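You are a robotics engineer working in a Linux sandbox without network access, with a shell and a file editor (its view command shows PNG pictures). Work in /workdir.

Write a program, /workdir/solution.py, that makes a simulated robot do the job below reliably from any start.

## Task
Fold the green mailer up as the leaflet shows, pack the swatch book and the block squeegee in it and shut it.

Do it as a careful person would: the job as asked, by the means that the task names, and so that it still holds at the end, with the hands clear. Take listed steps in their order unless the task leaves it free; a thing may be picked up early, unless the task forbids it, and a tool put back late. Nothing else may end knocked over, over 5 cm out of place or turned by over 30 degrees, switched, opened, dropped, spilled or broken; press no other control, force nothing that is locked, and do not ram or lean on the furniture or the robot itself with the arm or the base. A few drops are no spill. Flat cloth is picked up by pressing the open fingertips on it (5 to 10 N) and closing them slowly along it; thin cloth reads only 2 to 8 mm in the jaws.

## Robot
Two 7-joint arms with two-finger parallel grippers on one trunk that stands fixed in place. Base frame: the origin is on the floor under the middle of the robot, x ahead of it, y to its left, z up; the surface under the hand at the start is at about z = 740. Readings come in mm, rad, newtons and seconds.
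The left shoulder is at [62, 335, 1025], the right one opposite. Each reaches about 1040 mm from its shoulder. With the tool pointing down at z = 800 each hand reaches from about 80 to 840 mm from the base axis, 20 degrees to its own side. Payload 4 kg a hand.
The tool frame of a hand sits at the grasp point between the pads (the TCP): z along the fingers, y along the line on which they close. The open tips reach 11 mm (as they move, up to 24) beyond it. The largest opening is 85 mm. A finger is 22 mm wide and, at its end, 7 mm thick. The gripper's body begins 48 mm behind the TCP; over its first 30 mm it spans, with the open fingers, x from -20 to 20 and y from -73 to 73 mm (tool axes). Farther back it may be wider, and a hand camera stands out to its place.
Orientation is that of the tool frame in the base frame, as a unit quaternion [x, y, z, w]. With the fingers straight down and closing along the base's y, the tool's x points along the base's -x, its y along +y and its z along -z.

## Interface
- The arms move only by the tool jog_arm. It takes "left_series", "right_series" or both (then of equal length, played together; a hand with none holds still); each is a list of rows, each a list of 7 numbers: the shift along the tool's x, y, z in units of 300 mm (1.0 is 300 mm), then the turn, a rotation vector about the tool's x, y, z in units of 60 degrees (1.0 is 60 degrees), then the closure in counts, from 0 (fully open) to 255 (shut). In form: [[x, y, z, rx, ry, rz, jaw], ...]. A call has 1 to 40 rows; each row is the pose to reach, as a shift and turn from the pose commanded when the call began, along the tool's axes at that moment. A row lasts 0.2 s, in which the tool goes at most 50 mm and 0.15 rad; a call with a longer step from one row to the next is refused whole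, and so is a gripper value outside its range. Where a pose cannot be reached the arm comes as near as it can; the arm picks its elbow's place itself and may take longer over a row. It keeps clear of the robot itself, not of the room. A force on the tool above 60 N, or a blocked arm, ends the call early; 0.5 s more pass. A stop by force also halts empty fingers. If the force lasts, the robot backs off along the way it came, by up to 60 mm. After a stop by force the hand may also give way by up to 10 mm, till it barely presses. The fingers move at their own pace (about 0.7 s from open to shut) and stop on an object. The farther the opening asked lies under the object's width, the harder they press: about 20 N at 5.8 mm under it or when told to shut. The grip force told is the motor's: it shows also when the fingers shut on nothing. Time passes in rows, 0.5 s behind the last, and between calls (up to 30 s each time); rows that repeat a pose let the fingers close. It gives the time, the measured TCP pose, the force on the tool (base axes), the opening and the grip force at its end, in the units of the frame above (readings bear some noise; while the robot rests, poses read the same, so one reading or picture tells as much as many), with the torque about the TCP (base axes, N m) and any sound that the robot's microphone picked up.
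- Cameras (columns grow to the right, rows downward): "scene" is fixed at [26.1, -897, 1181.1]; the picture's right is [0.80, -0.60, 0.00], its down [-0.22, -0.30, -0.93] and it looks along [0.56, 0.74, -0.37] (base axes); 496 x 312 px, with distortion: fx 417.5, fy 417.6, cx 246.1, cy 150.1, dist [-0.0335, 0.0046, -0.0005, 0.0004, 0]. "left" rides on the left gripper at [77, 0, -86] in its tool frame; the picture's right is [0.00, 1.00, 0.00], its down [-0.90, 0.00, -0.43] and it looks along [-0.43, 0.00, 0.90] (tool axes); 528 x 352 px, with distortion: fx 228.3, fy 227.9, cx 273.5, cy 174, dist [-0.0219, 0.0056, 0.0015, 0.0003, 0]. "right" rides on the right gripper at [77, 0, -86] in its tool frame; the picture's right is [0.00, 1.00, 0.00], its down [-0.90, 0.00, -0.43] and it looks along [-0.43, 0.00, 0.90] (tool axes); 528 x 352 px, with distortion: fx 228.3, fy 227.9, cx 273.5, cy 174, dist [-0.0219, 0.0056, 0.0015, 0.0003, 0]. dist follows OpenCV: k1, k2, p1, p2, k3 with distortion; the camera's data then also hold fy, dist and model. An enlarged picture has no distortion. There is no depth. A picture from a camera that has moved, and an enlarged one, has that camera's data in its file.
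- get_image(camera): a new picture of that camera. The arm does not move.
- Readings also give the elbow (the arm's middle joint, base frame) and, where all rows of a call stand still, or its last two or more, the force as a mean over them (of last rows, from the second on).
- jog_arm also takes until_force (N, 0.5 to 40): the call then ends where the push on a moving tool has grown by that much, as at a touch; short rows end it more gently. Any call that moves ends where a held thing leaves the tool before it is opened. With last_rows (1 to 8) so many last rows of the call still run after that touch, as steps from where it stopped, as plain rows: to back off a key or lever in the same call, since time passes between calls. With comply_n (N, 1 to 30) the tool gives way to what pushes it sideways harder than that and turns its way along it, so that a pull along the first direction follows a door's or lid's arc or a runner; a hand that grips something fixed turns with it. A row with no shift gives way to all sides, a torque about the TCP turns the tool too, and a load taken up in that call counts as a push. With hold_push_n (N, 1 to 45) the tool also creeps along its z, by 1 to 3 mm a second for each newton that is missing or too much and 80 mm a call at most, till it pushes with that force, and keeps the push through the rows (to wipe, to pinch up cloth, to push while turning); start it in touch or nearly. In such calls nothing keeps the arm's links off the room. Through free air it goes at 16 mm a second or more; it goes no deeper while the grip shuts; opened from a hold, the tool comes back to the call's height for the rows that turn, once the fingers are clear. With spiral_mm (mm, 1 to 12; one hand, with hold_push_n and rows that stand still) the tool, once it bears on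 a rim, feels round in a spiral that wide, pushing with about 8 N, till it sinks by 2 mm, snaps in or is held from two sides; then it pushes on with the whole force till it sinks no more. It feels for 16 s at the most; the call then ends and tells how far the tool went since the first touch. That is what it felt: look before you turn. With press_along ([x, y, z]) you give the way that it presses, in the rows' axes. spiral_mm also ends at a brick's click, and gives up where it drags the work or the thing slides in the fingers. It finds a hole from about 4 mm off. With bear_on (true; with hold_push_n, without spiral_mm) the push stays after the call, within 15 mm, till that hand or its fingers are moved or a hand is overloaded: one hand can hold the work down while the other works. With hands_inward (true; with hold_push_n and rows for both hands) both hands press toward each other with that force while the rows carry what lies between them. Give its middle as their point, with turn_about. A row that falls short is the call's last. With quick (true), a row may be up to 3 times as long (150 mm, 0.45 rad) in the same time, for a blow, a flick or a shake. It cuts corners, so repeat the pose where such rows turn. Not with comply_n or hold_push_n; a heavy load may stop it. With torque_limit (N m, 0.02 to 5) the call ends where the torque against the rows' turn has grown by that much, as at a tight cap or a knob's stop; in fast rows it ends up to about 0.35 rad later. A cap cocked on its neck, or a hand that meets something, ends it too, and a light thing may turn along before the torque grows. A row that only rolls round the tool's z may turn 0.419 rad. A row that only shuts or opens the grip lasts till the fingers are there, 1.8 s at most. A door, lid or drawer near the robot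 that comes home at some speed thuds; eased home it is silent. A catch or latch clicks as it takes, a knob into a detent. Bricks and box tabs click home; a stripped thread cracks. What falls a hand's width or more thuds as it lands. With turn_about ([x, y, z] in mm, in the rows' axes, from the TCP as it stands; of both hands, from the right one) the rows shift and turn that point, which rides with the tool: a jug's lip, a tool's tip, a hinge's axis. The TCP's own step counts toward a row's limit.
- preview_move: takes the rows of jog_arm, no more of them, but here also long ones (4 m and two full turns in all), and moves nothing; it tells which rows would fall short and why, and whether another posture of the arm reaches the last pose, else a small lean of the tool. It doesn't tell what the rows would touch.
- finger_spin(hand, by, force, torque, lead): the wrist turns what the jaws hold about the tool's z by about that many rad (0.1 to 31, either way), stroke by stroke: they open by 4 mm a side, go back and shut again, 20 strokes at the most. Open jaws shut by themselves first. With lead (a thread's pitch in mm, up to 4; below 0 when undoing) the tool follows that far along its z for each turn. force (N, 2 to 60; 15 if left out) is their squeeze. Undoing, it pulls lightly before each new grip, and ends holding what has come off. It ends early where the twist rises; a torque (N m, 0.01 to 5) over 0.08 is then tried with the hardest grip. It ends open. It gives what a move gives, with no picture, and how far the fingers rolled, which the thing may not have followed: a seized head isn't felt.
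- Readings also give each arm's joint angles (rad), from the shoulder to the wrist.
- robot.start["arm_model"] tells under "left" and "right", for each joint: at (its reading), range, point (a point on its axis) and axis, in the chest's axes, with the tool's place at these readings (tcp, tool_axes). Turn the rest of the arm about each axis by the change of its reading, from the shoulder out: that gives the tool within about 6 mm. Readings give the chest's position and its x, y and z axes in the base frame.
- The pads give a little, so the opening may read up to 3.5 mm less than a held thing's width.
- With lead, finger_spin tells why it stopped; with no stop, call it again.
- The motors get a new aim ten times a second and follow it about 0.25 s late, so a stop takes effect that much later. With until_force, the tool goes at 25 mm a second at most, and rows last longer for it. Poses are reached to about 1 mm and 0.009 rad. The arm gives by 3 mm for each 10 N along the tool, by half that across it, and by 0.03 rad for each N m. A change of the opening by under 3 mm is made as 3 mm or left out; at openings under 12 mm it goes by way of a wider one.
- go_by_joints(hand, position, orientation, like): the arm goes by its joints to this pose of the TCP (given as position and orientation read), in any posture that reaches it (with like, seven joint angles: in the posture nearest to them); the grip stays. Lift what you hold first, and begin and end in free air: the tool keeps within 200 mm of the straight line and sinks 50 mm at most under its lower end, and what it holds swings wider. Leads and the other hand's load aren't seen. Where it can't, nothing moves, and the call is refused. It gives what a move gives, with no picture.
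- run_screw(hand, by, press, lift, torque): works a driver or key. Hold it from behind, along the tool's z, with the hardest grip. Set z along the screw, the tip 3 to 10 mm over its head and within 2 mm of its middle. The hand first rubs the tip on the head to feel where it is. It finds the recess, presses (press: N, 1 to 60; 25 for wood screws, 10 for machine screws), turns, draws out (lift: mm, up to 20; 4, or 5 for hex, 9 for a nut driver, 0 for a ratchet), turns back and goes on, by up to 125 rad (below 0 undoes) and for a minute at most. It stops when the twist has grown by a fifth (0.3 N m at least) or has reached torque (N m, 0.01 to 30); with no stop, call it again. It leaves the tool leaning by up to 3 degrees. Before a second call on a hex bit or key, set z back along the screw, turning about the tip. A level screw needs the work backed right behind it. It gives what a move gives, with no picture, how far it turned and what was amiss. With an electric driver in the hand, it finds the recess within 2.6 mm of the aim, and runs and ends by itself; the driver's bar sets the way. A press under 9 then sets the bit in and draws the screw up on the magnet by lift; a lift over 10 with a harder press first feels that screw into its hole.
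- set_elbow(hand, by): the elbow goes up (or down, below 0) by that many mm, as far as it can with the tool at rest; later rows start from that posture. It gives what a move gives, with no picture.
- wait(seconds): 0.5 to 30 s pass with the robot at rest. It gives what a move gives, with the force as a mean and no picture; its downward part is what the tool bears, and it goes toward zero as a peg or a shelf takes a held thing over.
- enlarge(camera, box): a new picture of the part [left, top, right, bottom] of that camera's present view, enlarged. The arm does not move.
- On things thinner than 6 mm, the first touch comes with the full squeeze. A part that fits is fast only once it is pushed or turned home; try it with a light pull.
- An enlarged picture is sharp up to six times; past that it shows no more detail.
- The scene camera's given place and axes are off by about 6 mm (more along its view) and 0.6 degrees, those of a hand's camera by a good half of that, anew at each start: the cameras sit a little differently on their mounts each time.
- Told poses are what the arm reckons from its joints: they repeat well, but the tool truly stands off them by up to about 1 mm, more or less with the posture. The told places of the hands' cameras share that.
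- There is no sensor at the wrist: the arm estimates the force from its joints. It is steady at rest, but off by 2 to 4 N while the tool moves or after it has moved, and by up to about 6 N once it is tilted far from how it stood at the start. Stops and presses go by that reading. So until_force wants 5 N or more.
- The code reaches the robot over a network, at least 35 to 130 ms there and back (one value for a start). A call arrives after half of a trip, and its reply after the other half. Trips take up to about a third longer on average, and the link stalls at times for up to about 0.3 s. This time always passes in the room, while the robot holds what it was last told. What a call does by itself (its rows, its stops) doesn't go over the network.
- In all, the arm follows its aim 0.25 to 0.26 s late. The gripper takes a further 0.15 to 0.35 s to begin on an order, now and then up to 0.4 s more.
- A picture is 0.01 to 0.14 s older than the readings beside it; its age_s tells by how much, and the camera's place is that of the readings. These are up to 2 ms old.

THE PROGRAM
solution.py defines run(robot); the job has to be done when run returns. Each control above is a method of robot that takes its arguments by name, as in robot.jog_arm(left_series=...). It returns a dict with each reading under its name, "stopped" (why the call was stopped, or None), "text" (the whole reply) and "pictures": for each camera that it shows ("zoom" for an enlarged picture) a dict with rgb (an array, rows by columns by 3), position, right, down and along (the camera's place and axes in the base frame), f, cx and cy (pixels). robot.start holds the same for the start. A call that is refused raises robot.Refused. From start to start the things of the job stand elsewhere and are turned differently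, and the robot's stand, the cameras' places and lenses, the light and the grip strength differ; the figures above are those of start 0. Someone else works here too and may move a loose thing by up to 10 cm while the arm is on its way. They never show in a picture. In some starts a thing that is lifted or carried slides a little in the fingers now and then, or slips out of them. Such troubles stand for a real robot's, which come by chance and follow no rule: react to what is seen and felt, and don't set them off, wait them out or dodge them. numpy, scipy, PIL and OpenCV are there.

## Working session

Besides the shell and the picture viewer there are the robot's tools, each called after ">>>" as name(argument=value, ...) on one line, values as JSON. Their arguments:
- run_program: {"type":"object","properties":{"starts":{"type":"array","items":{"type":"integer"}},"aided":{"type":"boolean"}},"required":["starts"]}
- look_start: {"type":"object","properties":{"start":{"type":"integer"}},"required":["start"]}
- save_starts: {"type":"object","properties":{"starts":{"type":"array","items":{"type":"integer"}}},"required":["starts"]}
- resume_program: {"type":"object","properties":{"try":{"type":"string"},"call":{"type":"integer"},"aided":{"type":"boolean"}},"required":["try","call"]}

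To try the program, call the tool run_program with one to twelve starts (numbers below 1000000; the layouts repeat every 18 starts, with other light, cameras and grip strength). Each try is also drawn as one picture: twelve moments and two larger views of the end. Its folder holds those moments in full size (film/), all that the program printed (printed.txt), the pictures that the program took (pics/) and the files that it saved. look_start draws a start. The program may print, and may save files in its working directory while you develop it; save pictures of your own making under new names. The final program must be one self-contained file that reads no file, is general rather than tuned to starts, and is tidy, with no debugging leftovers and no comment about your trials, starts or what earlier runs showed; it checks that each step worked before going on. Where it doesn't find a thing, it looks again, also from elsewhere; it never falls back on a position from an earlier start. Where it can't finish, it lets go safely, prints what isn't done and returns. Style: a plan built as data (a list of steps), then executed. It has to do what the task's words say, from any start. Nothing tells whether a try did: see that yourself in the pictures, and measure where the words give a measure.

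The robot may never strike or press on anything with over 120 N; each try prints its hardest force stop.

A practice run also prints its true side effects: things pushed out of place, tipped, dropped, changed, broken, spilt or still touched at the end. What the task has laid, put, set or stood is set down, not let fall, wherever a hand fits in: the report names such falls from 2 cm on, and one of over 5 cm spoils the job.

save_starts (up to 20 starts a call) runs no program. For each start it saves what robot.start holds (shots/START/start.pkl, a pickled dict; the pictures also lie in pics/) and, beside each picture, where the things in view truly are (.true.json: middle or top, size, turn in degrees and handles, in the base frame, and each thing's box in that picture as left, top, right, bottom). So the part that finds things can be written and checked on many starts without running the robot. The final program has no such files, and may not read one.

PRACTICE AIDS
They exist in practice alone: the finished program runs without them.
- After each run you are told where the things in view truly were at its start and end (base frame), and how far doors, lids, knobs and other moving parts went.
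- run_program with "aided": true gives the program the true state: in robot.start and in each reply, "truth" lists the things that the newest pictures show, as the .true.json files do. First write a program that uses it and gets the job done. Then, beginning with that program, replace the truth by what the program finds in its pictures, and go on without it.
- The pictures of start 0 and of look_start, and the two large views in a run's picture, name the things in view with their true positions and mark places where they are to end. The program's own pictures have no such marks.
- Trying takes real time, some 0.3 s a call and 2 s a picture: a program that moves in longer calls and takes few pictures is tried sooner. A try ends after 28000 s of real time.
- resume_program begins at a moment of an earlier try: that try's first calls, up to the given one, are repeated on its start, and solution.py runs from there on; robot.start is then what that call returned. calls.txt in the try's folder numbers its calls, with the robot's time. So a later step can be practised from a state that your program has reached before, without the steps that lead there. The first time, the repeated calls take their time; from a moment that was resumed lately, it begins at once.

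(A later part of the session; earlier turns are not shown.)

```bash
cd /workdir/src; cat e_steps.py
```

```text
# ---------------------------------------------------------------- the items

GRIP_HEIGHT = 3  # of the fingertips over an item's underside
CROSSING = 78  # the height of an item's underside as it passes over a wall


def item_grip(item, place, height, width):
    """The hand over an item, camera turned inward, with the tips at a height once they are on the item."""
    camera = 105 * item.side + wrap(place[2] - 105 * item.side, 180)
    return opened(tips_at(vec(*place[:2], TABLE + height), aim(0, 0, camera), item.width), width)


def grasp(job, item):
    """Shuts the fingers; tells whether they hold the item by its sides."""
    job.arms.jaws(item.side, SHUT)
    if abs(job.arms.opening(item.side) - item.width) < 4:
        job.loads[item.side] = item
    return item.side in job.loads


def pick_up(job, item):
    """Goes over the item, looks again until it lies under the hand, and takes it; gives its place."""
    arms, side, place = job.arms, item.side, job.places[item.name]
    for _ in range(4):
        arms.one(side, item_grip(item, place, 120, OPEN), dwell=1)
        seen = find_item(job.views([side]), item, place, (150, 150))
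        if seen is None:
            arms.one(side, job.station(side, 300, 250, 0))
            find_items(job, job.overview(), [item])
            place = job.places[item.name]
            continue
        steady = np.linalg.norm(seen[:2] - place[:2]) < 25 and abs(wrap(seen[2] - place[2], 180)) < 25
        job.places[item.name] = place = seen
        if steady:
            arms.one(side, item_grip(item, place, 45, OPEN))
            if not arms.one(side, item_grip(item, place, GRIP_HEIGHT, OPEN), touch=12) and grasp(job, item):
                return place
            arms.jaws(side, OPEN)
    raise Fault(f"the {item.name} could not be taken")


def carry(job, item, *stops):
    """Carries the item by way of (place, height of its underside), making sure that it is still held."""
    job.arms.one(item.side, *(item_grip(item, place, height + GRIP_HEIGHT, SHUT) for place, height in stops),
                 speed=150, carrying=True)
    if abs(job.arms.opening(item.side) - item.width) > 5:
        raise Fault(f"the {item.name} slipped out of the fingers")


def set_down(job, item, place, floor, width):
    """Lowers the item until it rests, opens the fingers to a width and lifts them out."""
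    arms, side = job.arms, item.side
    arms.one(side, item_grip(item, place, floor + GRIP_HEIGHT - 0.5, SHUT), touch=8)
    arms.jaws(side, width)
    del job.loads[side]
    arms.one(side, item_grip(item, place, 130, width), speed=120, dwell=1)


def find_items(job, views, items):
    for item in items:
        place = find_item(views, item, (job.middle + 30, 0), (330, 640))
        if place is None:
            elsewhere = job.views_from(330, 300, 0, camera=180) + job.views_from(330, 300, 0, ahead=120)
            place = find_item(elsewhere, item, (job.middle + 30, 0), (330, 640))
        if place is None:
            raise Fault(f"the {item.name} is not to be seen")
        job.places[item.name] = place


def look_inside(job, item):
    """Sights an item from over the mailer's middle, from over the wall that it crosses and from outside that."""
    views = []
    for u in (-10, 85, 180):
        job.arms.one(item.side, job.box.tips((item.side * u, 45, 160), aim(0, 0, -90), OPEN), dwell=1)
        views += job.views([item.side])
    return find_at_mailer(views, item, job.box)


def take_fallen(job, item, fallen):
    """Takes an item that lies near a wall or leans on one, with narrow jaws; gives how far one end hangs down."""
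    arms, width = job.arms, item.width + 14
    sag = item.length / 2 * cos_sin(abs(fallen.pitch))[1]
    arms.one(item.side, *(item_grip(item, fallen.place, height, width) for height in (170, 80 + sag)))
    arms.one(item.side, item_grip(item, fallen.place, fallen.floor + GRIP_HEIGHT + max(0, sag - 18), width), touch=12)
    if not grasp(job, item):
        raise Fault(f"the fallen {item.name} could not be taken")
    return sag


def slide_free(job, item, fallen):
    """Slides an item off the walls with shut fingertips: to the middle, or beside the book if it fell off that."""
    arms, side, start = job.arms, item.side, np.clip(job.box.local(fallen.place), -32, 32)
    goal = (0, 0) if fallen.floor == item.floor else (0, 4 + 23 * np.sign(start[1]))
    first, last = (job.box.tips((*point, fallen.floor + ITEM_HEIGHT - 4), aim(0, 0, -90)) for point in (start, goal))
    bear_on_wall(job, -side)
    arms.one(side, shifted(first, 140 * Z), shifted(first, 50 * Z))
    arms.one(side, first, touch=25)
    arms.one(side, last, speed=30, dwell=2)
    arms.one(side, shifted(last, 140 * Z))
    leave_wall(job, -side)


def pack(job, item):
    """Carries an item over its own end of the mailer and lays it on what is in there; takes a lost one up again."""
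    box = job.box
    inside, outside = (vec(*box.at((u, 0.5, 0))[:2], box.place[2]) for u in (0, item.side * 240))
    fallen = look_inside(job, item) if item.name in job.begun else None
    job.begun.add(item.name)
    level_inside = fallen and not fallen.pitch and abs(box.local(fallen.place)[0]) < 60
    if level_inside and (fallen.roll or fallen.floor != item.floor or abs(box.local(fallen.place)[1]) > 12):
        return slide_free(job, item, fallen)
    if level_inside:
        take_fallen(job, item, fallen)
        way = [(fallen.place, item.floor + 10)]
    else:
        if fallen:
            sag = take_fallen(job, item, fallen)
            carry(job, item, (fallen.place, CROSSING + sag), (outside, CROSSING + sag), (outside, 15 + sag))
            set_down(job, item, outside, 0, OPEN)
            job.places[item.name] = outside
        place = pick_up(job, item)
        way = [(place, 20), ((*place[:2], inside[2]), 20), (outside, 20), (outside, CROSSING), (inside, CROSSING)]
    carry(job, item, *way, (inside, item.floor + 18))
    set_down(job, item, inside, item.floor, item.width + 6.5)


def check_packed(job, item):
    """Looks into the mailer: the item has to lie in it, clear of where the lid, its flap and its wings go."""
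    seen = look_inside(job, item)
    job.arms.one(item.side, job.station(item.side, 235, 200, 55))
    if seen is None:
        return f"the {item.name} is not in the mailer"
    u, v = job.box.local(seen.corners).T
    if abs(u).max() > 79 or v.min() < -49 or seen.corners[:, 2].max() > TABLE + 58:
        return f"the {item.name} lies askew in the mailer"
    return None


# ---------------------------------------------------------------- laying the blank out

POSTURE = [-0.3, 0.55, -0.9, 1.5, 0.45, 1.35, 1.0]  # leaves the wrists room to turn the cameras inward


def take_posture(job):
    for side in SIDES:
        job.arms.by_joints(side, job.station(side, 330, 330, 0), POSTURE)


def find_blank(job):
    views = job.overview()
    for _ in range(2):
        blank = Mailer((0, 0, 0))
        place, _ = search(views, {"card": blank.surface(30)}, (job.middle, 0, 0), (280, 400, 180), (20, 20, 10))
        blank, matched = fit_outline(views, blank.moved(place))
        if matched > 80 and misfit(views, blank) < 0.12:
            job.box = blank
            return views
        views = job.stand_by() + job.views_from(200, 330, 0, camera=180)
    raise Fault("the flat mailer is not to be seen")


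def plan_route(job, views):
    """Chooses where to work, between the table's edge and the leaflet; gives the way there for the blank's middle."""
    edge, leaflet = table_limits(views, job.box, job.places[BOOK.name])

    def farthest(y):
        room = (BLANK_RADIUS + 12) ** 2 - (leaflet[:, 1] - y) ** 2
        return (leaflet[room > 0, 0] - np.sqrt(room[room > 0])).min(initial=600)

    job.middle = min(farthest(0), max(475, edge + 212))
    x, y, _ = job.box.at(HUB)
    lane = min(x, job.middle, *map(farthest, np.linspace(0, y, 6)))
    return np.array([(x, y), (lane, y), (lane, 0), (job.middle, 0)])


def clearance(job, item, places, route):
    """How far an item at each place would be from where the blank and low fingers will pass."""
    outline = placed(border(item.length, item.width, 0), places)[..., :2]
    path = np.vstack([np.linspace(a, b, 8) for a, b in zip(route, route[1:])])
    swept = np.linalg.norm(outline[..., None, :] - path, axis=-1).min(-1) - BLANK_RADIUS - 12
    worked = np.linalg.norm(outline - route[-1], axis=-1) - 300
    reached = (abs(outline - vec(box_x(job), 0)) - vec(170, 342)).max(-1)
    return np.minimum.reduce([swept, worked, reached]).min(-1)


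def put_aside(job, item, views, route):
    """Moves an item to the nearest free spot of the table that is out of the way."""
    old = job.places[item.name]
    spots = grid(np.arange(job.middle - 150, job.middle + 220, 12), -item.side * np.arange(300, 540, 12), [0])
    ground = placed(grid(np.linspace(-1, 1, 9) * (item.length / 2 + 25), np.linspace(-42, 42, 7), [0]), spots)
    free = np.max([view.sample("table", ground) for view in views], 0) > 0.5
    free |= (abs((ground[..., :2] - old[:2]) @ turn(Z, old[2])[:2, :2]) < vec(item.length, item.width) / 2 + 25).all(-1)
    spots = spots[(free.mean(1) > 0.96) & (stretch(item.side, spots) < 680) & (clearance(job, item, spots, route) > 15)]
    if not len(spots):
        raise Fault(f"there is no free spot for the {item.name}")
    spot = spots[np.linalg.norm(spots[:, :2] - old[:2], axis=1).argmin()]
    carry(job, item, (pick_up(job, item), 12), (spot, 12))
    set_down(job, item, spot, 0, OPEN)
    job.arms.one(item.side, job.station(item.side, 330, 250, 0))


# Fingertips slip on the big panels when they turn the blank, so they press on the small ones far from its middle.
FINGER_SPOTS = np.array([(side * u, v, 0) for u, v in ((186, 0), (115, -84), (58, -90), (106, 178), (45, 252))
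                         for side in SIDES]) - HUB


def slide_blank(job, route):
    """With a fingertip of each hand, slides the blank a stretch along the route, or turns its lid toward the left.

    The blank lags behind the fingers by a fifth, so a stroke is kept short enough for them to stay on their panels.
    """
    yaw = wrap(job.box.place[2])
    way = np.linalg.norm(route - route[[0, 0, 1, 2]], axis=1).cumsum()
    path = np.transpose([np.interp(np.linspace(0, min(way[-1], 140), 8), way, values) for values in route.T])
    spin = np.clip(-yaw, -50, 50) if way[-1] < 60 else 0
    spots = FINGER_SPOTS @ turn(Z, yaw + spin / 2).T
    leftward = spots[:, 1] / np.linalg.norm(spots, axis=1)
    spot = {LEFT: spots[leftward.argmax()], RIGHT: spots[leftward.argmin()]}
    angles = np.linspace(-0.6, 0.6, 11) * spin
    stroke = [(point, angles[0]) for point in path] + [(path[-1], angle) for angle in angles[1:] if spin]

    def finger(side, middle, angle, lift=0):
        point = vec(*middle, TABLE + CARD) + turn(Z, angle) @ spot[side]
        depth = stretch(side, point) / 64  # the farther it reaches, the more the arm gives
        return tips_at(point + (lift - depth) * Z, aim(0, 0, 180 - 20 * side + angle))

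    job.arms.come_down({side: [finger(side, *stroke[0], lift) for lift in (30, 0)] for side in SIDES})
    job.arms.move({side: [finger(side, *stop) for stop in stroke] for side in SIDES}, speed=60, dwell=1)
    job.arms.both(lambda side: finger(side, *stroke[-1], 30), speed=100)
    job.arms.both(lambda side: job.station(side, 260, 200, 0))


def lay_out(job):
    """Clears the items out of the way and brings the blank to the middle, lid to the left."""
    for _ in range(14):
        views = find_blank(job)
        find_items(job, views, ITEMS)
        route = plan_route(job, views)
        in_the_way = [item for item in ITEMS if clearance(job, item, [job.places[item.name]], route)[0] < 0]
        if in_the_way:
            for item in in_the_way:
                put_aside(job, item, views, route)
        elif (abs(route[0] - route[-1]) > vec(12, 20)).any() or abs(wrap(job.box.place[2])) > 5:
            slide_blank(job, route)
        else:
            return
    raise Fault("the blank does not come to lie in the middle")


def calibrate(job):
    """Finds how each camera sits on its hand, from views of the blank with the hands turned different ways."""
    views = (job.views_from(140, 230, 0, camera=180, ahead=-30) + job.views_from(170, 300, 25)
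             + job.views_from(140, 230, 0, camera=0, ahead=30) + job.stand_by())
    box, matched = fit_outline(views, job.box.moved((*job.box.place[:2], wrap(job.box.place[2]))),
                               list(job.mounts.values()))
    if matched < 300 or misfit(views, box) > 0.06:
        for mount in job.mounts.values():
            mount[:] = 0
        raise Fault("the views of the blank do not agree")
    job.box = box


# ---------------------------------------------------------------- front and back walls

UPRIGHT = aim(0, 0, 180)
ON_TABLE = -3  # the height to aim at for a fingertip that is to bear on the table, lest it ride up on the card


def lift_edge(job, side, u, hinge, length):
    """Raises a flat panel with a fingertip that pushes on its free edge, toward the hinge and up."""
    def finger(angle, radius):
        cos, sin = cos_sin(angle)
        v = hinge + np.sign(hinge) * (radius * cos + 5.5)
        return job.box.tips((u, v, radius * sin if angle else ON_TABLE), UPRIGHT)

    job.arms.one(side, finger(0, length - 8), speed=40, dwell=1)
    job.arms.one(side, *(finger(angle, length - 8 + angle * 0.04) for angle in range(4, 69, 4)))
    job.arms.one(side, finger(68, length + 15), finger(41, length + 30))


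def fold_wall_over(job, side, u, lean, sink):
    """Pushes the wall on this hand's side far over and presses it till it sinks, so that it springs back upright."""
    arms, axes = job.arms, aim(-90 * side, lean, 180)

    def finger(angle):
        cos, sin = cos_sin(angle)
        edge = -side * 5.5 * np.clip((angle - 127.5) / 12.5, -1, 1)
        return job.box.tips((u, -side * (56.5 + 48 * cos + 2 * sin), 1.5 + 48 * sin - 2 * cos), axes, SHUT, (0, edge))

    arms.one(side, *map(finger, range(38, 151, 8)))
    depth, over = 8, finger(150)
    for _ in range(10):
        arms.one(side, shifted(over, -depth * Z), speed=30, dwell=5)
        missing = sink - (over.position - arms.measured(side).position)[2]
        if missing < 0.7:
            break
        if arms.reading(side, "wrist_force")[2] > 32:
            arms.one(side, over, speed=40)
        else:
            depth += np.clip(2 * missing, 2, 6)
    arms.one(side, over, *map(finger, range(144, 70, -6)), speed=40)


def raise_front_wall(job):
    arms, box, leaning = job.arms, job.box, aim(-90, 40, 180)

    def holder(z):
        return box.lowest_tip((25, 28, z), aim(90, 45, -90), OPEN)

    arms.come_down({RIGHT: [box.tips((25, -130, z), UPRIGHT) for z in (120, 10, ON_TABLE)],
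                    LEFT: [holder(z) for z in (120, 10, -11)]})
    if box.angle("front wall") < 20:
        lift_edge(job, RIGHT, 25, -56.5, 60)
    arms.one(RIGHT, *(box.lowest_tip((25, v, z), leaning) for v, z in ((-135, 25), (-120, 5), (-105, 8))))
    fold_wall_over(job, RIGHT, 25, 40, 8)
    arms.one(RIGHT, box.tips((25, -110, 100), leaning))
    arms.one(LEFT, holder(120))


def raise_back_wall(job):
    """Lifts the flap's edge, swings flap, lid and back wall up by it, then folds the wall over."""
    arms, box, leaning = job.arms, job.box, aim(90, 42, 180)

    def on_lid(z):
        return box.lowest_tip((0, 165, z), aim(-90, 42, 90), OPEN)

    def on_side_panel(z):
        return box.tips((-190, 0, z), aim(180, 8, 180), OPEN)

    def on_flap(wall, lid, flap, width=SHUT, radius=30):
        v, z = vec(56.5, 1.5) + sum(length * vec(*cos_sin(angle)) for length, angle in
                                    ((61.2, wall), (LID_LENGTH, wall + lid), (radius, flap)))
        return box.tips((0, v, z), aim(90, 90 - flap, 180), width)

    lying = box.angle("back wall") < 35
    if lying and box.angle("flap") < 25:
        arms.come_down({LEFT: [box.tips((0, 295, z), UPRIGHT) for z in (120, 10, ON_TABLE)],
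                        RIGHT: [on_lid(z) for z in (130, 10, -11)]})
        lift_edge(job, LEFT, 0, 227.2, 54)
        arms.one(RIGHT, on_lid(110))
    arms.come_down({RIGHT: [on_side_panel(z) for z in (110, 10, -8)]})
    if lying:
        arms.one(LEFT, on_flap(0, 0, 40, 36, 75), on_flap(0, 0, 40, 36), dwell=1)
        arms.pinch_card(LEFT, 4)
        arms.one(LEFT, *(on_flap(angle, 8, min(100, 38 + angle * 0.62)) for angle in range(4, 121, 8)), dwell=2)
        arms.one(LEFT, *(on_flap(angle, 0, min(100, 38 + angle * 0.62)) for angle in range(116, 58, -8)),
                 on_flap(58, 0, 72))
        arms.jaws(LEFT, 30)
        arms.one(LEFT, on_flap(58, 0, 72, 30, 75))
    arms.one(LEFT, box.lowest_tip((-20, 250, 190), leaning), box.lowest_tip((-20, 190, 30), leaning))
    fold_wall_over(job, LEFT, -20, 42, 13)
    arms.one(LEFT, box.tips((-20, 150, 60), leaning), box.tips((-20, 240, 160), leaning))
    arms.one(RIGHT, on_side_panel(130), box.tips((-150, -170, 160), UPRIGHT, OPEN))


# ---------------------------------------------------------------- ears and side walls

def box_x(job):
    """The x at which the mailer stands once its front faces the robot."""
    return min(job.middle, 475)


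def wall_grip(box, side, width=SHUT, back=0, lean=32, roll=0):
    """The hand on the front wall; with roll, the mailer is tipped about the edge at this hand's end."""
    axes = turn(X, 1) @ from_side(side, lean)
    tipping, edge = turn(Y, side * roll), vec(side * 93.3, 0, 0)
    return box.tips(edge + tipping @ (vec(side * 38, -57, 31.5) - back * axes[:, 2] - edge), tipping @ axes, width)


def beside(box, side, width=48):
    return box.tips((side * 230, -50, 130), from_side(side, 45), width)


def take_wall(job, side, lean=32):
    job.arms.one(side, *(wall_grip(job.box, side, 30, back, lean) for back in (120, 0)))
    job.arms.pinch_card(side)


def release_wall(job, side, lean=32):
    job.arms.jaws(side, 30, 2)
    job.arms.one(side, wall_grip(job.box, side, 30, 120, lean))


def over_side_wall(box, side, z, out=0):
    return box.tips((side * (89.5 + out), 0, 64 + z), from_side(side, 85), 60, (-11, 0))


def bear_on_wall(job, side):
    """Holds the mailer down by the top of a side wall, with the hand lying level and out of the other one's way."""
    job.arms.come_down({side: [over_side_wall(job.box, side, *place) for place in ((25, 60), (12, 0), (-9, 0))]})


def leave_wall(job, side):
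    job.arms.one(side, over_side_wall(job.box, side, 20), over_side_wall(job.box, side, 40, 70))


def turn_to_front(job):
    """Turns the mailer by its front wall until that faces the robot, one end toward each hand."""
    job.middle = box_x(job)
    goal = vec(job.middle, 0, -90)
    take_wall(job, RIGHT, 0)
    job.arms.one(RIGHT, *(wall_grip(job.box.moved(place), RIGHT, lean=0)
                          for place in np.linspace(job.box.place, goal, 19)[1:]), dwell=1)
    job.box = job.box.moved(goal)
    release_wall(job, RIGHT, 0)
    job.look({})
    if (abs(job.box.place - goal) > vec(25, 25, 6)).any():
        raise Fault("the mailer did not follow the hand")


def fold_tab_over(job, side, jaws_at, lead_in):
    """Sweeps an ear or a wing round with one finger and pinches it flat onto its panel, so that it will stay square.

    jaws_at(out, inward, width) is the pose with that finger at a place off the hinge; lead_in lists the first places.
    """
    arms = job.arms
    arms.one(side, jaws_at(75, lead_in[0][1], 48), jaws_at(*lead_in[0], 48))
    sweep = (*lead_in[1:], (32, 8), (24, 18), (14, 25), (3, 27), (-10, 26), (-22, 24))
    arms.one(side, *(jaws_at(*place, 48) for place in sweep), speed=100)
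    arms.one(side, jaws_at(-22, 1.5, SHUT), dwell=5)
    if not 4 < arms.opening(side) < 9:
        raise Fault(f"the {HAND[side]} hand does not feel two layers of card")


def release_tab(job, side, jaws_at):
    job.arms.one(side, jaws_at(-22, 14, 15), jaws_at(-20, 23, 24), pause=2)
    job.arms.one(side, jaws_at(20, 24, 24), speed=60)
    job.arms.one(side, jaws_at(75, 24, 24))


def fold_ears(job, side):
    take_wall(job, -side)
    job.arms.one(side, beside(job.box, side))
    for end in (-1, 1):
        def jaws_at(out, inward, width):
            place = side * (89.9 + out), end * (57 - inward + width / 2), 33.5
            return job.box.tips(place, from_side(side, 70), width)

        # An ear that stands back would be pushed end-on, so the finger draws its tip outward at first.
        fold_tab_over(job, side, jaws_at, ((19, -56), (21, -44), (29, -30), (36, -10)))
        release_tab(job, side, jaws_at)
    job.arms.one(side, beside(job.box, side))
    release_wall(job, -side)


# The outer finger's u and z, the hand's lean and its opening.  The dip at a lean of 62 creases the wall's top
# before its inner part, so that the tabs come down low enough to find their slots.
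ROLLING = ((175, 38, 55, 42), (160, 40, 55, 42), (136, 50, 55, 42), (115, 52, 58, 42), (104, 50, 60, 42),
           (96, 45, 62, 40), (96, 25, 62, 40), (96, 20, 62, 40), (96, 20, 62, 40), (96, 26, 55, 42), (96, 34, 40, 42),
           (96, 38, 25, 42), (95.5, 38, 10, 42), (95.5, 36, 0, 42), (95.5, 30, 0, 36), (95.5, 22, 0, 30),
           (95.5, 15, 0, 25))


def roll_side_wall(job, side):
    """Raises the outer wall, rolls the inner one over the ears and presses its tabs into their slots."""
    arms, box = job.arms, job.box

    def tips(u, z, lean, width=SHUT, v=0):
        return box.tips((side * u, v, z), aim(90 - 90 * side, lean, -90), width)

    def outer_finger(u, z, lean, width):
        cos, sin = cos_sin(lean)
        return tips(u - width / 2 * cos, z + width / 2 * sin, lean, width)

    take_wall(job, -side)
    clicks, outer = arms.clicks, box.angle(f"{HAND[side]} outer wall")
    if outer < 80:
        arms.one(side, tips(250, 100, 45))
        if outer < 25:
            arms.move({side: [tips(240, 8, 48)], -side: [wall_grip(box, -side, roll=6)]}, dwell=1)
            arms.one(side, tips(205, 8, 48))
            arms.move({side: [tips(200, 20, 48), tips(185, 45, 50), tips(165, 66, 55)],
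                       -side: [wall_grip(box, -side)]}, dwell=1)
        arms.one(side, *(outer_finger(*stage) for stage in ROLLING), speed=100, pause=1, dwell=2)
        arms.one(side, outer_finger(95.5, 15, 0, 19), dwell=3)
        for _ in range(5):  # the tabs may stick on the base; each new squeeze takes them farther
            arms.one(side, tips(90.5, 17, 0), tips(90, 20, 0), pause=2)
            if arms.opening(side) < 11.5:
                break
            arms.one(side, outer_finger(97.5, 14, 0, arms.opening(side) + 7), dwell=3)
        arms.one(side, tips(90, 20, 0, 14), tips(88, 20, 0, 24), tips(88, 78, 0, 24), pause=3)
    else:
        arms.one(side, tips(110, 130, 0))
    for v in (0, -20, 15):
        arms.one(side, tips(86, 74, 0, v=v), dwell=3)
        arms.one(side, tips(86, 52, 0, v=v), speed=40, dwell=3)
        arms.one(side, tips(86, 74, 0, v=v))
        if arms.clicks >= clicks + 2:
            break
    arms.one(side, tips(86, 110, 0), tips(200, 170, 20, v=-20))
    release_wall(job, -side)
    if arms.clicks == clicks and outer < 80:
        raise Fault("the tabs were not heard to click")


# ---------------------------------------------------------------- the lid

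def along_lid(angle):
    """The directions along a panel that leans at this angle, and across it toward its inner face."""
    cos, sin = cos_sin(angle)
    return vec(0, cos, sin), vec(0, -sin, cos)


def lid_slope(box):
    return box.angle("back wall") + box.angle("lid")


def lid_jaws(box, side, slope, u, inward=0, width=SHUT, lean=75):
    """The hand at its own end of the lid, jaws across the card."""
    along, across = along_lid(slope)
    return box.tips(LID_HINGE + side * u * X + 62 * along + inward * across,
                    turn(X, slope - 90) @ from_side(side, lean), width)


def take_lid(job):
    slope = lid_slope(job.box)
    job.arms.one(LEFT, *(lid_jaws(job.box, LEFT, slope, u, width=50) for u in (180, 64)))
    job.arms.pinch_card(LEFT)
    return slope


def swing_lid(job, start, end):
    job.arms.one(LEFT, *(lid_jaws(job.box, LEFT, slope, 64) for slope in np.linspace(start, end, 12)), dwell=2)


def release_lid(job, slope):
    job.arms.jaws(LEFT, 40, 2)
    job.arms.one(LEFT, lid_jaws(job.box, LEFT, slope, 180, width=40))


def open_lid(job):
    """Bends the lid far back, so that it stays out of the way while the items go in."""
    take_wall(job, RIGHT)
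    swing_lid(job, take_lid(job), 15)
    swing_lid(job, 15, 53)
    release_lid(job, 53)
    release_wall(job, RIGHT)


def fold_flap(job):
    """Folds the flap only part of the way: what it springs back will hold the lid shut."""
    along, across = along_lid(85)

    def finger(angle, radius=42, back=0):
        cos, sin = cos_sin(angle)
        clear = 1.5 * cos + 11 * np.clip((90 - angle) / 20, -1, 1) + back
        return job.box.tips(LID_HINGE - 15 * X + (LID_LENGTH + radius * cos + 1.5 * sin) * along
                            + (radius * sin - clear) * across, aim(0, 0, -90))

    swing_lid(job, take_lid(job), 85)
    job.arms.one(RIGHT, job.box.tips((150, 60, 260), aim(0, 0, -90)), finger(0, 90, 30), finger(0, 42, 30))
    job.arms.one(RIGHT, *map(finger, range(0, 129, 8)), speed=100, dwell=5)
    job.arms.one(RIGHT, *(finger(angle, 46) for angle in range(128, 60, -12)), finger(50, 90),
                 job.box.tips((170, 0, 250), aim(0, 0, -90)))
    swing_lid(job, 85, 74)
    release_lid(job, 74)


def swing_wing(job, side, slope, start, far, end):
    """Pinches a wing, if it stands at the first angle, swings it to the second and lets go at the third."""
    arms, (along, _) = job.arms, along_lid(slope)
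    hinge = job.box.at(LID_HINGE + side * 82 * X)

    def jaws(angle, out=20, width=SHUT):
        flat = lid_jaws(job.box, side, slope, 82 + out, 0, width, 50)
        swing = turn(turn(Z, job.box.place[2]) @ along, -side * angle)
        return Pose(hinge + swing @ (flat.position - hinge), swing @ flat.axes, width)

    arms.one(side, *(jaws(start * share, 75, 40) for share in (0, 0.5, 1)), jaws(start, width=40))
    arms.jaws(side, SHUT)
    angles = [*np.linspace(start, far, 9), *np.linspace(far, end, 5)] if arms.opening(side) > 1 else [start]
    arms.one(side, *map(jaws, angles))
    arms.jaws(side, 30, 2)
    arms.one(side, *(jaws(angles[-1] * share, 75, 30) for share in (1, 0.5, 0)))


def fold_wings(job):
    """The lid gives way unless it is held: each hand holds it while the other folds its wing."""
    def jaws_of(side):
        return lambda out, inward, width: lid_jaws(job.box, side, slope, 82 + out, inward - width / 2, width)

    def fold(side):
        swing_wing(job, side, slope, 0, 60, 30)  # pushed while its crease is new, it would twist the whole mailer
        fold_tab_over(job, side, jaws_of(side), ((32, -16),))

    slope = take_lid(job)
    fold(RIGHT)
    release_lid(job, slope)
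    fold(LEFT)
    release_tab(job, LEFT, jaws_of(LEFT))
    job.arms.one(LEFT, beside(job.box, LEFT))
    take_wall(job, LEFT)
    release_tab(job, RIGHT, jaws_of(RIGHT))
    swing_wing(job, RIGHT, slope, 95, 55, 85)  # the long pinch has set this one past square
    release_wall(job, LEFT)


def shut_lid(job):
    """One hand bears on a side wall; the other draws the lid forward and steers the flap in between its fingers."""
    arms, box = job.arms, job.box
    upright = from_side(LEFT, 0)

    def hook(slope):
        along, _ = along_lid(slope)
        z = min(152, (LID_HINGE + LID_LENGTH * along)[2] - 17) if slope > 90 else 152
        radius = LID_LENGTH if slope < 90 else (z - LID_HINGE[2]) / along[2]
        return box.tips((-10, LID_HINGE[1] + radius * along[1] + 1.5 - OPEN / 2, z), upright, OPEN)

    def fork(slope, flap, flap_radius=35, tilt=None, width=None):
        (along, across), (down_flap, across_flap) = along_lid(slope), along_lid(slope + flap)
        crease = LID_HINGE + LID_LENGTH * along
        on_lid, on_flap = crease - 20 * along - 1.5 * across, crease + flap_radius * down_flap - 1.5 * across_flap
        if tilt is None:
            tilt = min(115, np.degrees(np.arctan2(*(on_flap - on_lid)[:0:-1])) % 360 - 90)
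            up, forward = along_lid(tilt)
            on_lid = on_lid - along * ((on_lid - on_flap) @ up) / (along @ up)
            width = (on_flap - on_lid) @ forward
        return box.tips(on_lid + along_lid(tilt)[1] * width / 2 - 10 * X, turn(X, tilt - 90) @ upright, width)

    slope = lid_slope(box)
    first = hook(min(slope - 11, 140))
    bear_on_wall(job, RIGHT)
    arms.one(LEFT, box.tips((-180, 40, 260), upright, OPEN), shifted(first, 70 * Z))
    if slope < 155:
        arms.one(LEFT, first, speed=80)
        if slope < 119:
            arms.one(LEFT, *map(hook, np.linspace(slope + 2, 118, 6)), fork(119, 68, tilt=66, width=OPEN),
                     *(fork(angle, 68, tilt=66, width=50) for angle in (120, 120, 121)), speed=80, pause=1)
        tucking = ((124, 68), (125, 78), (127, 88), (130, 98), (135, 106), (142, 112), (149, 112), (154, 112),
                   (158, 110, 33), (162, 106, 28))
        arms.one(LEFT, *(fork(max(angle, min(slope + 2, 142)), *rest) for angle, *rest in tucking), speed=80, pause=1)
        arms.one(LEFT, box.tips((-10, -33, 77), upright, 44), speed=40, dwell=1)  # wide jaws would let the flap out
        arms.one(LEFT, *(box.tips((-10, -38, z), upright, 58) for z in (76, 58)), speed=40, pause=2)
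        arms.one(LEFT, box.tips((-10, -38, 110), upright, 58), speed=60)
    arms.one(LEFT, box.tips((-10, -38, 120), upright), dwell=3)
    arms.one(LEFT, box.tips((-10, -38, 58), upright), speed=40, dwell=3)
    arms.one(LEFT, box.tips((-10, -38, 160), upright), speed=80)
    leave_wall(job, RIGHT)
```

```bash
cd /workdir/src; cat a_base.py b_model.py f_plan.py d_arms.py
```

```text
"""Folds the green mailer, packs the swatch book and the block squeegee in it and shuts it.

Lengths are in mm, angles in degrees.  The mailer's frame has its origin on the table under the
middle of the base, u along the long side, v toward the lid and z up.  A side is RIGHT or LEFT;
it names a hand and also the end of the mailer (u = side * ...) at which that hand works.
"""
import re
from collections import namedtuple

import cv2
import numpy as np
from scipy.spatial.transform import Rotation

RIGHT, LEFT = 1, -1
SIDES = (RIGHT, LEFT)
HAND = {RIGHT: "right", LEFT: "left"}
TABLE = 740.0
X, Y, Z = np.eye(3)
OPEN, SHUT = 85.0, 0.0


class Fault(Exception):
    """A step cannot go on as planned."""


# ---------------------------------------------------------------- geometry

Pose = namedtuple("Pose", "position axes width")


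def vec(*values):
    return np.array(values, float)


def cos_sin(angle):
    return np.cos(np.radians(angle)), np.sin(np.radians(angle))


def wrap(angle, period=360):
    return (angle + period / 2) % period - period / 2


def turn(axis, angle):
    return cv2.Rodrigues(axis * np.radians(angle))[0]


def aim(toward, lean, camera):
    """Tool axes: the wrist leans toward one azimuth and the camera stands out toward another."""
    return turn(Z, toward) @ turn(Y, lean) @ turn(Z, camera - toward) @ np.diag([1.0, -1.0, -1.0])


def from_side(side, lean):
    """Tool axes, in the mailer's frame, for a hand that comes in over its own end, camera on top."""
    return aim(90 - 90 * side, lean, 90 + 90 * side)


def finger_reach(width):
    """How far the fingertips stand beyond the TCP at this opening."""
    return np.sqrt(57.5 ** 2 - (width / 2 - 5.7) ** 2) - 33


def tips_at(point, axes, width=SHUT, edge=(0, 0)):
    """The pose that puts the fingertips' middle, or a place beside it (tool x, y), on a point."""
    return Pose(point - axes @ vec(*edge, finger_reach(width)), axes, width)


def shifted(pose, by):
    return pose._replace(position=pose.position + by)


def opened(pose, width):
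    return pose._replace(width=width)


def grid(*axes):
    return np.stack(np.meshgrid(*axes, indexing="ij"), -1).reshape(-1, len(axes)).astype(float)


def placed(points, places):
    """Base-frame points of a thing that stands on the table at each of these (x, y, yaw)."""
    x, y, yaw = np.asarray(places, float).T[..., None]
    cos, sin = cos_sin(yaw)
    u, v, z = np.asarray(points, float).T
    return np.stack([x + u * cos - v * sin, y + u * sin + v * cos, TABLE + z + 0 * x], -1)


# ---------------------------------------------------------------- the things

CARD = 3.0
HUB = vec(0, 45, 0)  # middle of the flat blank
BLANK_RADIUS = 241
LID_HINGE = vec(0, 56.8, 62.7)
LID_LENGTH = 109.5

Panel = namedtuple("Panel", "parent hinge axis outline")


def cut_panels():
    """The blank's panels, parents first, with their hinges and outlines as they lie flat."""
    def across(parent, hinge, way, half):
        return Panel(parent, vec(0, hinge, 0), way * X, half + [(-u, v) for u, v in half[::-1]])

    panels = {
        "base": across(None, 0, 1, [(93.3, -56.5), (93.3, 56.5)]),
        "front wall": across("base", -56.5, -1, [(89.9, -56.5), (89.9, -116.5)]),
        "back wall": across("base", 56.5, 1, [(89.9, 56.5), (89.9, 117.7)]),
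        "lid": across("back wall", 117.7, 1, [(82, 117.7), (82, 227.2)]),
        "flap": across("lid", 227.2, 1, [(80, 227.2), (80, 262), (74, 275), (61, 281)]),
    }
    ear = [(89.9, 59), (136, 59), (140.5, 63), (140.5, 100), (117, 113), (89.9, 114.5)]
    wing = [(82, 119), (91, 121), (100, 126), (115, 140), (131.5, 165), (131.5, 201), (82, 218)]
    for side, hand in HAND.items():
        for name, parent, outline in (
                ("front ear", "front wall", [(u, -v) for u, v in ear]),
                ("back ear", "back wall", ear),
                ("wing", "lid", wing),
                ("outer wall", "base", [(93.3, -57), (154.3, -57), (154.3, 57), (93.3, 57)]),
                ("wall top", f"{hand} outer wall", [(154.3, -54), (161.2, -54), (161.2, 54), (154.3, 54)]),
                ("inner wall", f"{hand} wall top", [(161.2, -53), (218.5, -50), (218.5, 50), (161.2, 53)])):
            hinge = vec(side * outline[0][0], 0, 0)
            panels[f"{hand} {name}"] = Panel(parent, hinge, -side * Y, [(side * u, v) for u, v in outline])
    return {name: panel._replace(outline=np.float32(panel.outline)) for name, panel in panels.items()}


PANELS = cut_panels()


def rim_samples():
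    """Points along all panels' outlines: their panel's number, their place and the outline's direction."""
    rows = []
    for number, panel in enumerate(PANELS.values()):
        for a, b in zip(panel.outline, np.roll(panel.outline, -1, 0)):
            length = np.linalg.norm(b - a)
            count = int(length // 7)
            rows += [(number, *(a + (b - a) * (i + 0.5) / count), 0, *(b - a) / length, 0) for i in range(count)]
    rows = np.array(rows)
    return rows[:, 0].astype(int), rows[:, 1:4], rows[:, 4:]


RIM_PANEL, RIM_POINT, RIM_WAY = rim_samples()


class Mailer:
    """The mailer's place (x, y, yaw) and the angles of the creases that are not flat."""

    def __init__(self, place, angles=()):
        self.place, self.angles = vec(*place), dict(angles)

    def moved(self, place):
        return Mailer(place, self.angles)

    def bent(self, angles):
        return Mailer(self.place, {**self.angles, **angles})

    def angle(self, name):
        return self.angles.get(name, 0.0)

    def at(self, point):
        return placed([point], self.place)[0]

    def local(self, points):
        """The u and v of points in the base frame."""
        return (points[..., :2] - self.place[:2]) @ turn(Z, self.place[2])[:2, :2]

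    def tips(self, point, axes, width=SHUT, edge=(0, 0)):
        """As tips_at, with the point and the axes given in the mailer's frame."""
        return tips_at(self.at(point), turn(Z, self.place[2]) @ axes, width, edge)

    def lowest_tip(self, point, axes, width=SHUT):
        """As tips, for the lowest edge of leaning fingertips."""
        rising = np.clip(axes[2, :2] * 20, -1, 1)
        return self.tips(point, axes, width, -rising * vec(11, 5.5 if width == SHUT else 0))

    def frames(self):
        """For each panel, the turn and the shift that carry its flat outline into the base frame."""
        frames = {"base": (turn(Z, self.place[2]), self.at((0, 0, CARD / 2)))}
        for name, panel in list(PANELS.items())[1:]:
            axes, origin = frames[panel.parent]
            folded = axes @ turn(panel.axis, self.angle(name))
            frames[name] = folded, origin + (axes - folded) @ panel.hinge
        return [np.array(part) for part in zip(*frames.values())]

    def surface(self, spacing):
        """Points spread over all panels, in the mailer's frame."""
        flat = grid(np.arange(-210, 220, spacing), np.arange(-110, 280, spacing), [0])
        points = []
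        for panel, axes, origin in zip(PANELS.values(), *self.moved((0, 0, 0)).frames()):
            inside = [cv2.pointPolygonTest(panel.outline, (u, v), False) > 0 for u, v, _ in flat]
            points.append(flat[inside] @ axes.T + origin - TABLE * Z)
        return np.vstack(points)


def patch(length, low, high, z):
    return grid(np.linspace(-length / 2, length / 2, 9), np.linspace(low, high, 4), [z])


def border(length, width, z):
    return np.vstack([grid(np.linspace(-length / 2, length / 2, 7), [-width / 2, width / 2], [z]),
                      grid([-length / 2, length / 2], [-width / 4, 0, width / 4], [z])])


# colour: the evidence for any part of it; looks: each kind of evidence with the points where it is expected
# least: the share of that evidence that tells it from other things; floor: the height at which it lies when packed
Item = namedtuple("Item", "name side length width colour looks least floor")
ITEM_HEIGHT = 17.0
BOOK = Item("swatch book", LEFT, 120, 42, "book",
            {"book": patch(112, -18, 18, ITEM_HEIGHT),
             "beside book": np.vstack([border(130, 52, ITEM_HEIGHT), border(160, 82, 0)])}, 0.35, CARD)
SQUEEGEE = Item("block squeegee", RIGHT, 100, 50, "squeegee",
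                {"block": patch(94, -22, 4, ITEM_HEIGHT), "blade": patch(94, 12, 22, 10)}, 0.15, CARD + ITEM_HEIGHT)
ITEMS = (BOOK, SQUEEGEE)


# ---------------------------------------------------------------- the plan

# folds: for each crease that a step moves, the angle expected of it and the least and most that will do
# check: a further look, which gives what is amiss or None
Step = namedtuple("Step", "name action arguments folds check attempts", defaults=((), None, None, 5))


def on_side(side, names, angles):
    return {f"{HAND[side]} {name}": angles for name in names}


PLAN = [
    Step("take up the working posture", take_posture),
    Step("lay the blank out", lay_out, attempts=8),
    Step("calibrate the cameras", calibrate),
    Step("raise the front wall", raise_front_wall, (),
         {"front wall": (87, 75, 105), **{f"{hand} front ear": (-30, -60, 110) for hand in HAND.values()}}),
    Step("raise the back wall", raise_back_wall, (),
         {"back wall": (92, 84, 105), "lid": (1, -20, 20), "flap": (3, -30, 60),
          **{f"{hand} back ear": (-35, -60, 110) for hand in HAND.values()}}),
    Step("turn the mailer's front to the robot", turn_to_front),
    *(Step(f"fold the {HAND[side]} ears in", fold_ears, (side,),
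           on_side(side, ("front ear", "back ear"), (89, 70, 110))) for side in (LEFT, RIGHT)),
    *(Step(f"roll the {HAND[side]} side wall in", roll_side_wall, (side,),
           {**on_side(side, ("outer wall",), (90, 82, 100)),
            **on_side(side, ("wall top", "inner wall"), (90, 60, 120))}) for side in (RIGHT, LEFT)),
    Step("bend the lid back", open_lid, (), {"back wall": (89, 80, 100), "lid": (-35, -60, -22)}),
    *(Step(f"pack the {item.name}", pack, (item,), {}, check_packed, attempts=10) for item in ITEMS),
    Step("fold the flap", fold_flap, (), {"lid": (-17, -40, 10), "flap": (67, 38, 100)}),
    Step("fold the wings", fold_wings, (),
         {"lid": (-17, -40, 10), **{f"{hand} wing": (90, 55, 125) for hand in HAND.values()}}),
    Step("shut the lid", shut_lid, (), {"lid": (91, 82, 125), "flap": (88, 62, 115)}),
]


def attempt(job, step):
    """Carries a step out once and looks at what came of it; gives what is amiss, or None."""
    amiss = None
    try:
        step.action(job, *step.arguments)
    except (Fault, job.robot.Refused) as fault:
        amiss = str(fault)
        job.let_go()
    if step.folds is not None:
        job.look({name: expected for name, (expected, _, _) in step.folds.items()})
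        for name, (_, least, most) in step.folds.items():
            if not least <= job.box.angle(name) <= most:
                amiss = amiss or f"the {name} stands at {job.box.angle(name):.0f} degrees"
    return amiss or (step.check(job, *step.arguments) if step.check else None)


def carry_out(job, step):
    for _ in range(step.attempts):
        amiss = attempt(job, step)
        if amiss is None:
            return
        print(f"{step.name}: {amiss}")
    raise Fault(f"it failed {step.attempts} times")


def run(robot):
    job = Job(robot)
    for number, step in enumerate(PLAN):
        try:
            carry_out(job, step)
        except (Fault, robot.Refused) as fault:
            job.let_go()
            print(f"Gave up: {fault}. Not done:", "; ".join(rest.name for rest in PLAN[number:]))
            return
    print("The mailer is folded, packed and shut.")
# ---------------------------------------------------------------- moving

ROW_TIME, ROW_TURN, CALL_ROWS, CALL_TURN = 0.2, 0.14, 40, 2.8


def stretch(side, points):
    """How far, seen from above, the arm has to reach from its shoulder to these points."""
    return np.linalg.norm(points[..., :2] - vec(62, -side * 335), axis=-1)


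def turn_between(a, b):
    """The rotation vector from one pose to another, in the first one's axes."""
    return Rotation.from_matrix(a.axes.T @ b.axes).as_rotvec()


class Arms:
    """Turns paths of poses into jog_arm calls, and keeps track of what was commanded and heard."""

    def __init__(self, robot):
        self.robot, self.reply, self.clicks = robot, robot.start, 0
        self.pose = {side: self.measured(side) for side in SIDES}

    def reading(self, side, name):
        return np.array(self.reply[f"{HAND[side]}_{name}"], float)

    def measured(self, side):
        return Pose(self.reading(side, "position"), Rotation.from_quat(self.reading(side, "orientation")).as_matrix(),
                    min(OPEN, self.opening(side)))

    def opening(self, side):
        return float(self.reading(side, "gripper_width"))

    def start_anew(self, side):
        """Takes the measured pose for the commanded one, as the robot does after a stop."""
        self.pose[side] = opened(self.measured(side), self.pose[side].width)

    def in_rows(self, goals, speed):
        rows, now = [], self.pose
        for goal in goals:
            turns = {side: turn_between(now[side], pose) for side, pose in goal.items()}
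            shifts = {side: pose.position - now[side].position for side, pose in goal.items()}
            count = max(max(np.linalg.norm(shifts[side]) / (speed * ROW_TIME), np.linalg.norm(turns[side]) / ROW_TURN)
                        for side in goal)
            for share in np.linspace(0, 1, max(1, int(np.ceil(count - 1e-6))) + 1)[1:]:
                rows.append({side: Pose(now[side].position + share * shifts[side],
                                        now[side].axes @ cv2.Rodrigues(share * turns[side])[0], pose.width)
                             for side, pose in goal.items()})
            now = goal
        return rows

    def play(self, rows, options):
        """Makes one call of as many rows as it can take; gives their number."""
        series = {side: [] for side in rows[0]}
        for row in rows[:CALL_ROWS]:
            turns = {side: turn_between(self.pose[side], pose) for side, pose in row.items()}
            if max(map(np.linalg.norm, turns.values())) > CALL_TURN:
                break
            for side, pose in row.items():
                shift = (pose.position - self.pose[side].position) @ self.pose[side].axes
                closure = np.clip(255 * (1 - pose.width / OPEN), 0, 255)
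                series[side].append([*map(float, (*shift / 300, *turns[side] / np.radians(60), closure))])
        self.reply = self.robot.jog_arm(**{f"{HAND[side]}_series": part for side, part in series.items()}, **options)
        self.clicks += sum(line.count("click") for line in self.reply["text"].splitlines() if "heard" in line)
        return len(next(iter(series.values())))

    def move(self, paths, speed=200, pause=0, dwell=0, touch=None, carrying=False):
        """Takes the hands through their paths ({side: poses}) in step; tells whether a touch ended the move.

        They rest for `pause` rows at each pose and `dwell` more at the last; `touch` is a force that ends it.
        """
        goals = [{side: path[min(i, len(path) - 1)] for side, path in paths.items()}
                 for i in range(max(map(len, paths.values()))) for _ in range(1 + pause)]
        lead_in, rows = [], self.in_rows(goals + goals[-1:] * dwell, speed)
        while rows:
            played = self.play(lead_in + rows, {"until_force": touch} if touch else {})
            stop = self.reply["stopped"]
            early = re.search(r"row (\d+)" if stop else r"out of reach.*?row (\d+)", stop or self.reply["text"])
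            played = int(early.group(1)) if early else played
            self.pose.update((lead_in + rows)[played - 1])
            lead_in, rows = [], rows[max(1, played - len(lead_in)):]
            if stop or early:
                for side in paths:
                    self.start_anew(side)
                if stop and "left the tool" in stop:
                    if carrying:
                        raise Fault("the load slipped out of the fingers")
                elif stop and touch:
                    return True
                elif stop:
                    raise Fault(stop)
                lead_in = self.in_rows(rows[:1], speed)[:-1]
                short = max(np.linalg.norm(self.pose[side].position - paths[side][-1].position) for side in paths)
                if not rows and short > 15:
                    raise Fault("a hand did not reach its goal")
        return False

    def one(self, side, *poses, **how):
        return self.move({side: poses}, **how)

    def both(self, pose_for, **how):
        return self.move({side: [pose_for(side)] for side in SIDES}, **how)

    def come_down(self, paths):
        """Takes the hands through their paths, slowly on the last leg, where they come to bear on something."""
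        self.move({side: path[:-1] for side, path in paths.items()})
        self.move({side: path[-1:] for side, path in paths.items()}, speed=40, dwell=1)

    def jaws(self, side, width, dwell=3):
        self.one(side, opened(self.pose[side], width), dwell=dwell)

    def pinch_card(self, side, dwell=3):
        self.jaws(side, SHUT, dwell)
        if not 1 < self.opening(side) < 7:
            raise Fault(f"the {HAND[side]} hand missed the card")

    def by_joints(self, side, pose, like):
        self.reply = self.robot.go_by_joints(
            hand=HAND[side], position=pose.position.tolist(),
            orientation=Rotation.from_matrix(pose.axes).as_quat().tolist(), like=like)
        self.start_anew(side)
        if np.linalg.norm(self.pose[side].position - pose.position) > 15:
            raise Fault(f"the {HAND[side]} hand did not reach its goal")

    def check_commanded(self):
        """In free air, makes sure that the pose kept as commanded is the one that the hand is in."""
        for side in SIDES:
            pose, measured = self.pose[side], self.measured(side)
            if (np.linalg.norm(pose.position - measured.position) > 2.5
                    or np.linalg.norm(turn_between(pose, measured)) > 0.02):
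                self.start_anew(side)


class Job:
    """The arms, the cameras' mounts and all that is known of the things."""

    def __init__(self, robot):
        self.robot, self.arms = robot, Arms(robot)
        self.mounts = {side: np.zeros(6) for side in SIDES}
        self.box = None
        self.places = {}  # of the items, by name
        self.middle = 475.0  # the x at which the hands work
        self.loads = {}  # the items that the hands have taken up, by side
        self.begun = set()  # the names of the items that have been on their way into the mailer

    def views(self, sides=SIDES):
        return [View(self.robot.get_image(camera=HAND[side])["pictures"][HAND[side]], self.mounts[side])
                for side in sides]

    def station(self, side, out, height, lean, camera=None, ahead=0):
        """An open hand's pose over the table, out to its own side and leaning that way."""
        return tips_at(vec(self.middle + ahead, -side * out, TABLE + height),
                       aim(-90 * side, lean, 90 * side if camera is None else camera), OPEN)

    def views_from(self, *station, **more):
        self.arms.both(lambda side: self.station(side, *station, **more), dwell=1)
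        self.arms.check_commanded()
        return self.views()

    def stand_by(self):
        """Takes both hands clear of the mailer and gives their pictures of it."""
        return self.views_from(235, 200, 55)

    def overview(self):
        """Pictures of the whole table top."""
        return self.views_from(330, 330, 0) + self.views_from(200, 330, 25)

    def look(self, expected):
        """Measures the mailer anew; the creases named may be far from the angles expected of them."""
        box, views, best, least = self.box.bent(expected), self.stand_by(), None, 0.2
        for attempt in range(3):
            if attempt == 2:
                views = views + self.views_from(200, 330, 25) + self.stand_by()
            if attempt:
                box = box.moved(search(views, {"card": box.surface(22)}, box.place, (160, 160, 100), (16, 16, 10))[0])
            seen, matched = fit_outline(views, scan_creases(views, box, list(PANELS)[1:] if attempt else expected))
            wrong = misfit(views, seen) + 0.02 * attempt
            if matched > 40 and wrong < least:
                best, least = seen, wrong
            if least < 0.09:
                break
        if best is None:
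            raise Fault("the mailer is not seen in a shape that is known")
        self.box = best

    def let_go(self):
        """Sets down what is carried, opens the fingers a little and draws the hands back along them, then up."""
        arms = self.arms
        for side in SIDES:
            height, load = arms.pose[side].position[2] - TABLE, self.loads.pop(side, None)
            try:
                if load and abs(arms.opening(side) - load.width) < 5:
                    arms.one(side, shifted(arms.pose[side], (22 - height) * Z), touch=8)
                if height < 200:
                    arms.jaws(side, min(OPEN, arms.opening(side) + (7 if arms.opening(side) > 30 else 20)))
                    back = shifted(arms.pose[side], -100 * arms.pose[side].axes[:, 2])
                    arms.one(side, back, shifted(back, vec(0, -side * 60, 80)), speed=100)
            except (Fault, self.robot.Refused) as fault:
                print(f"the {HAND[side]} hand was held up while letting go: {fault}")
```

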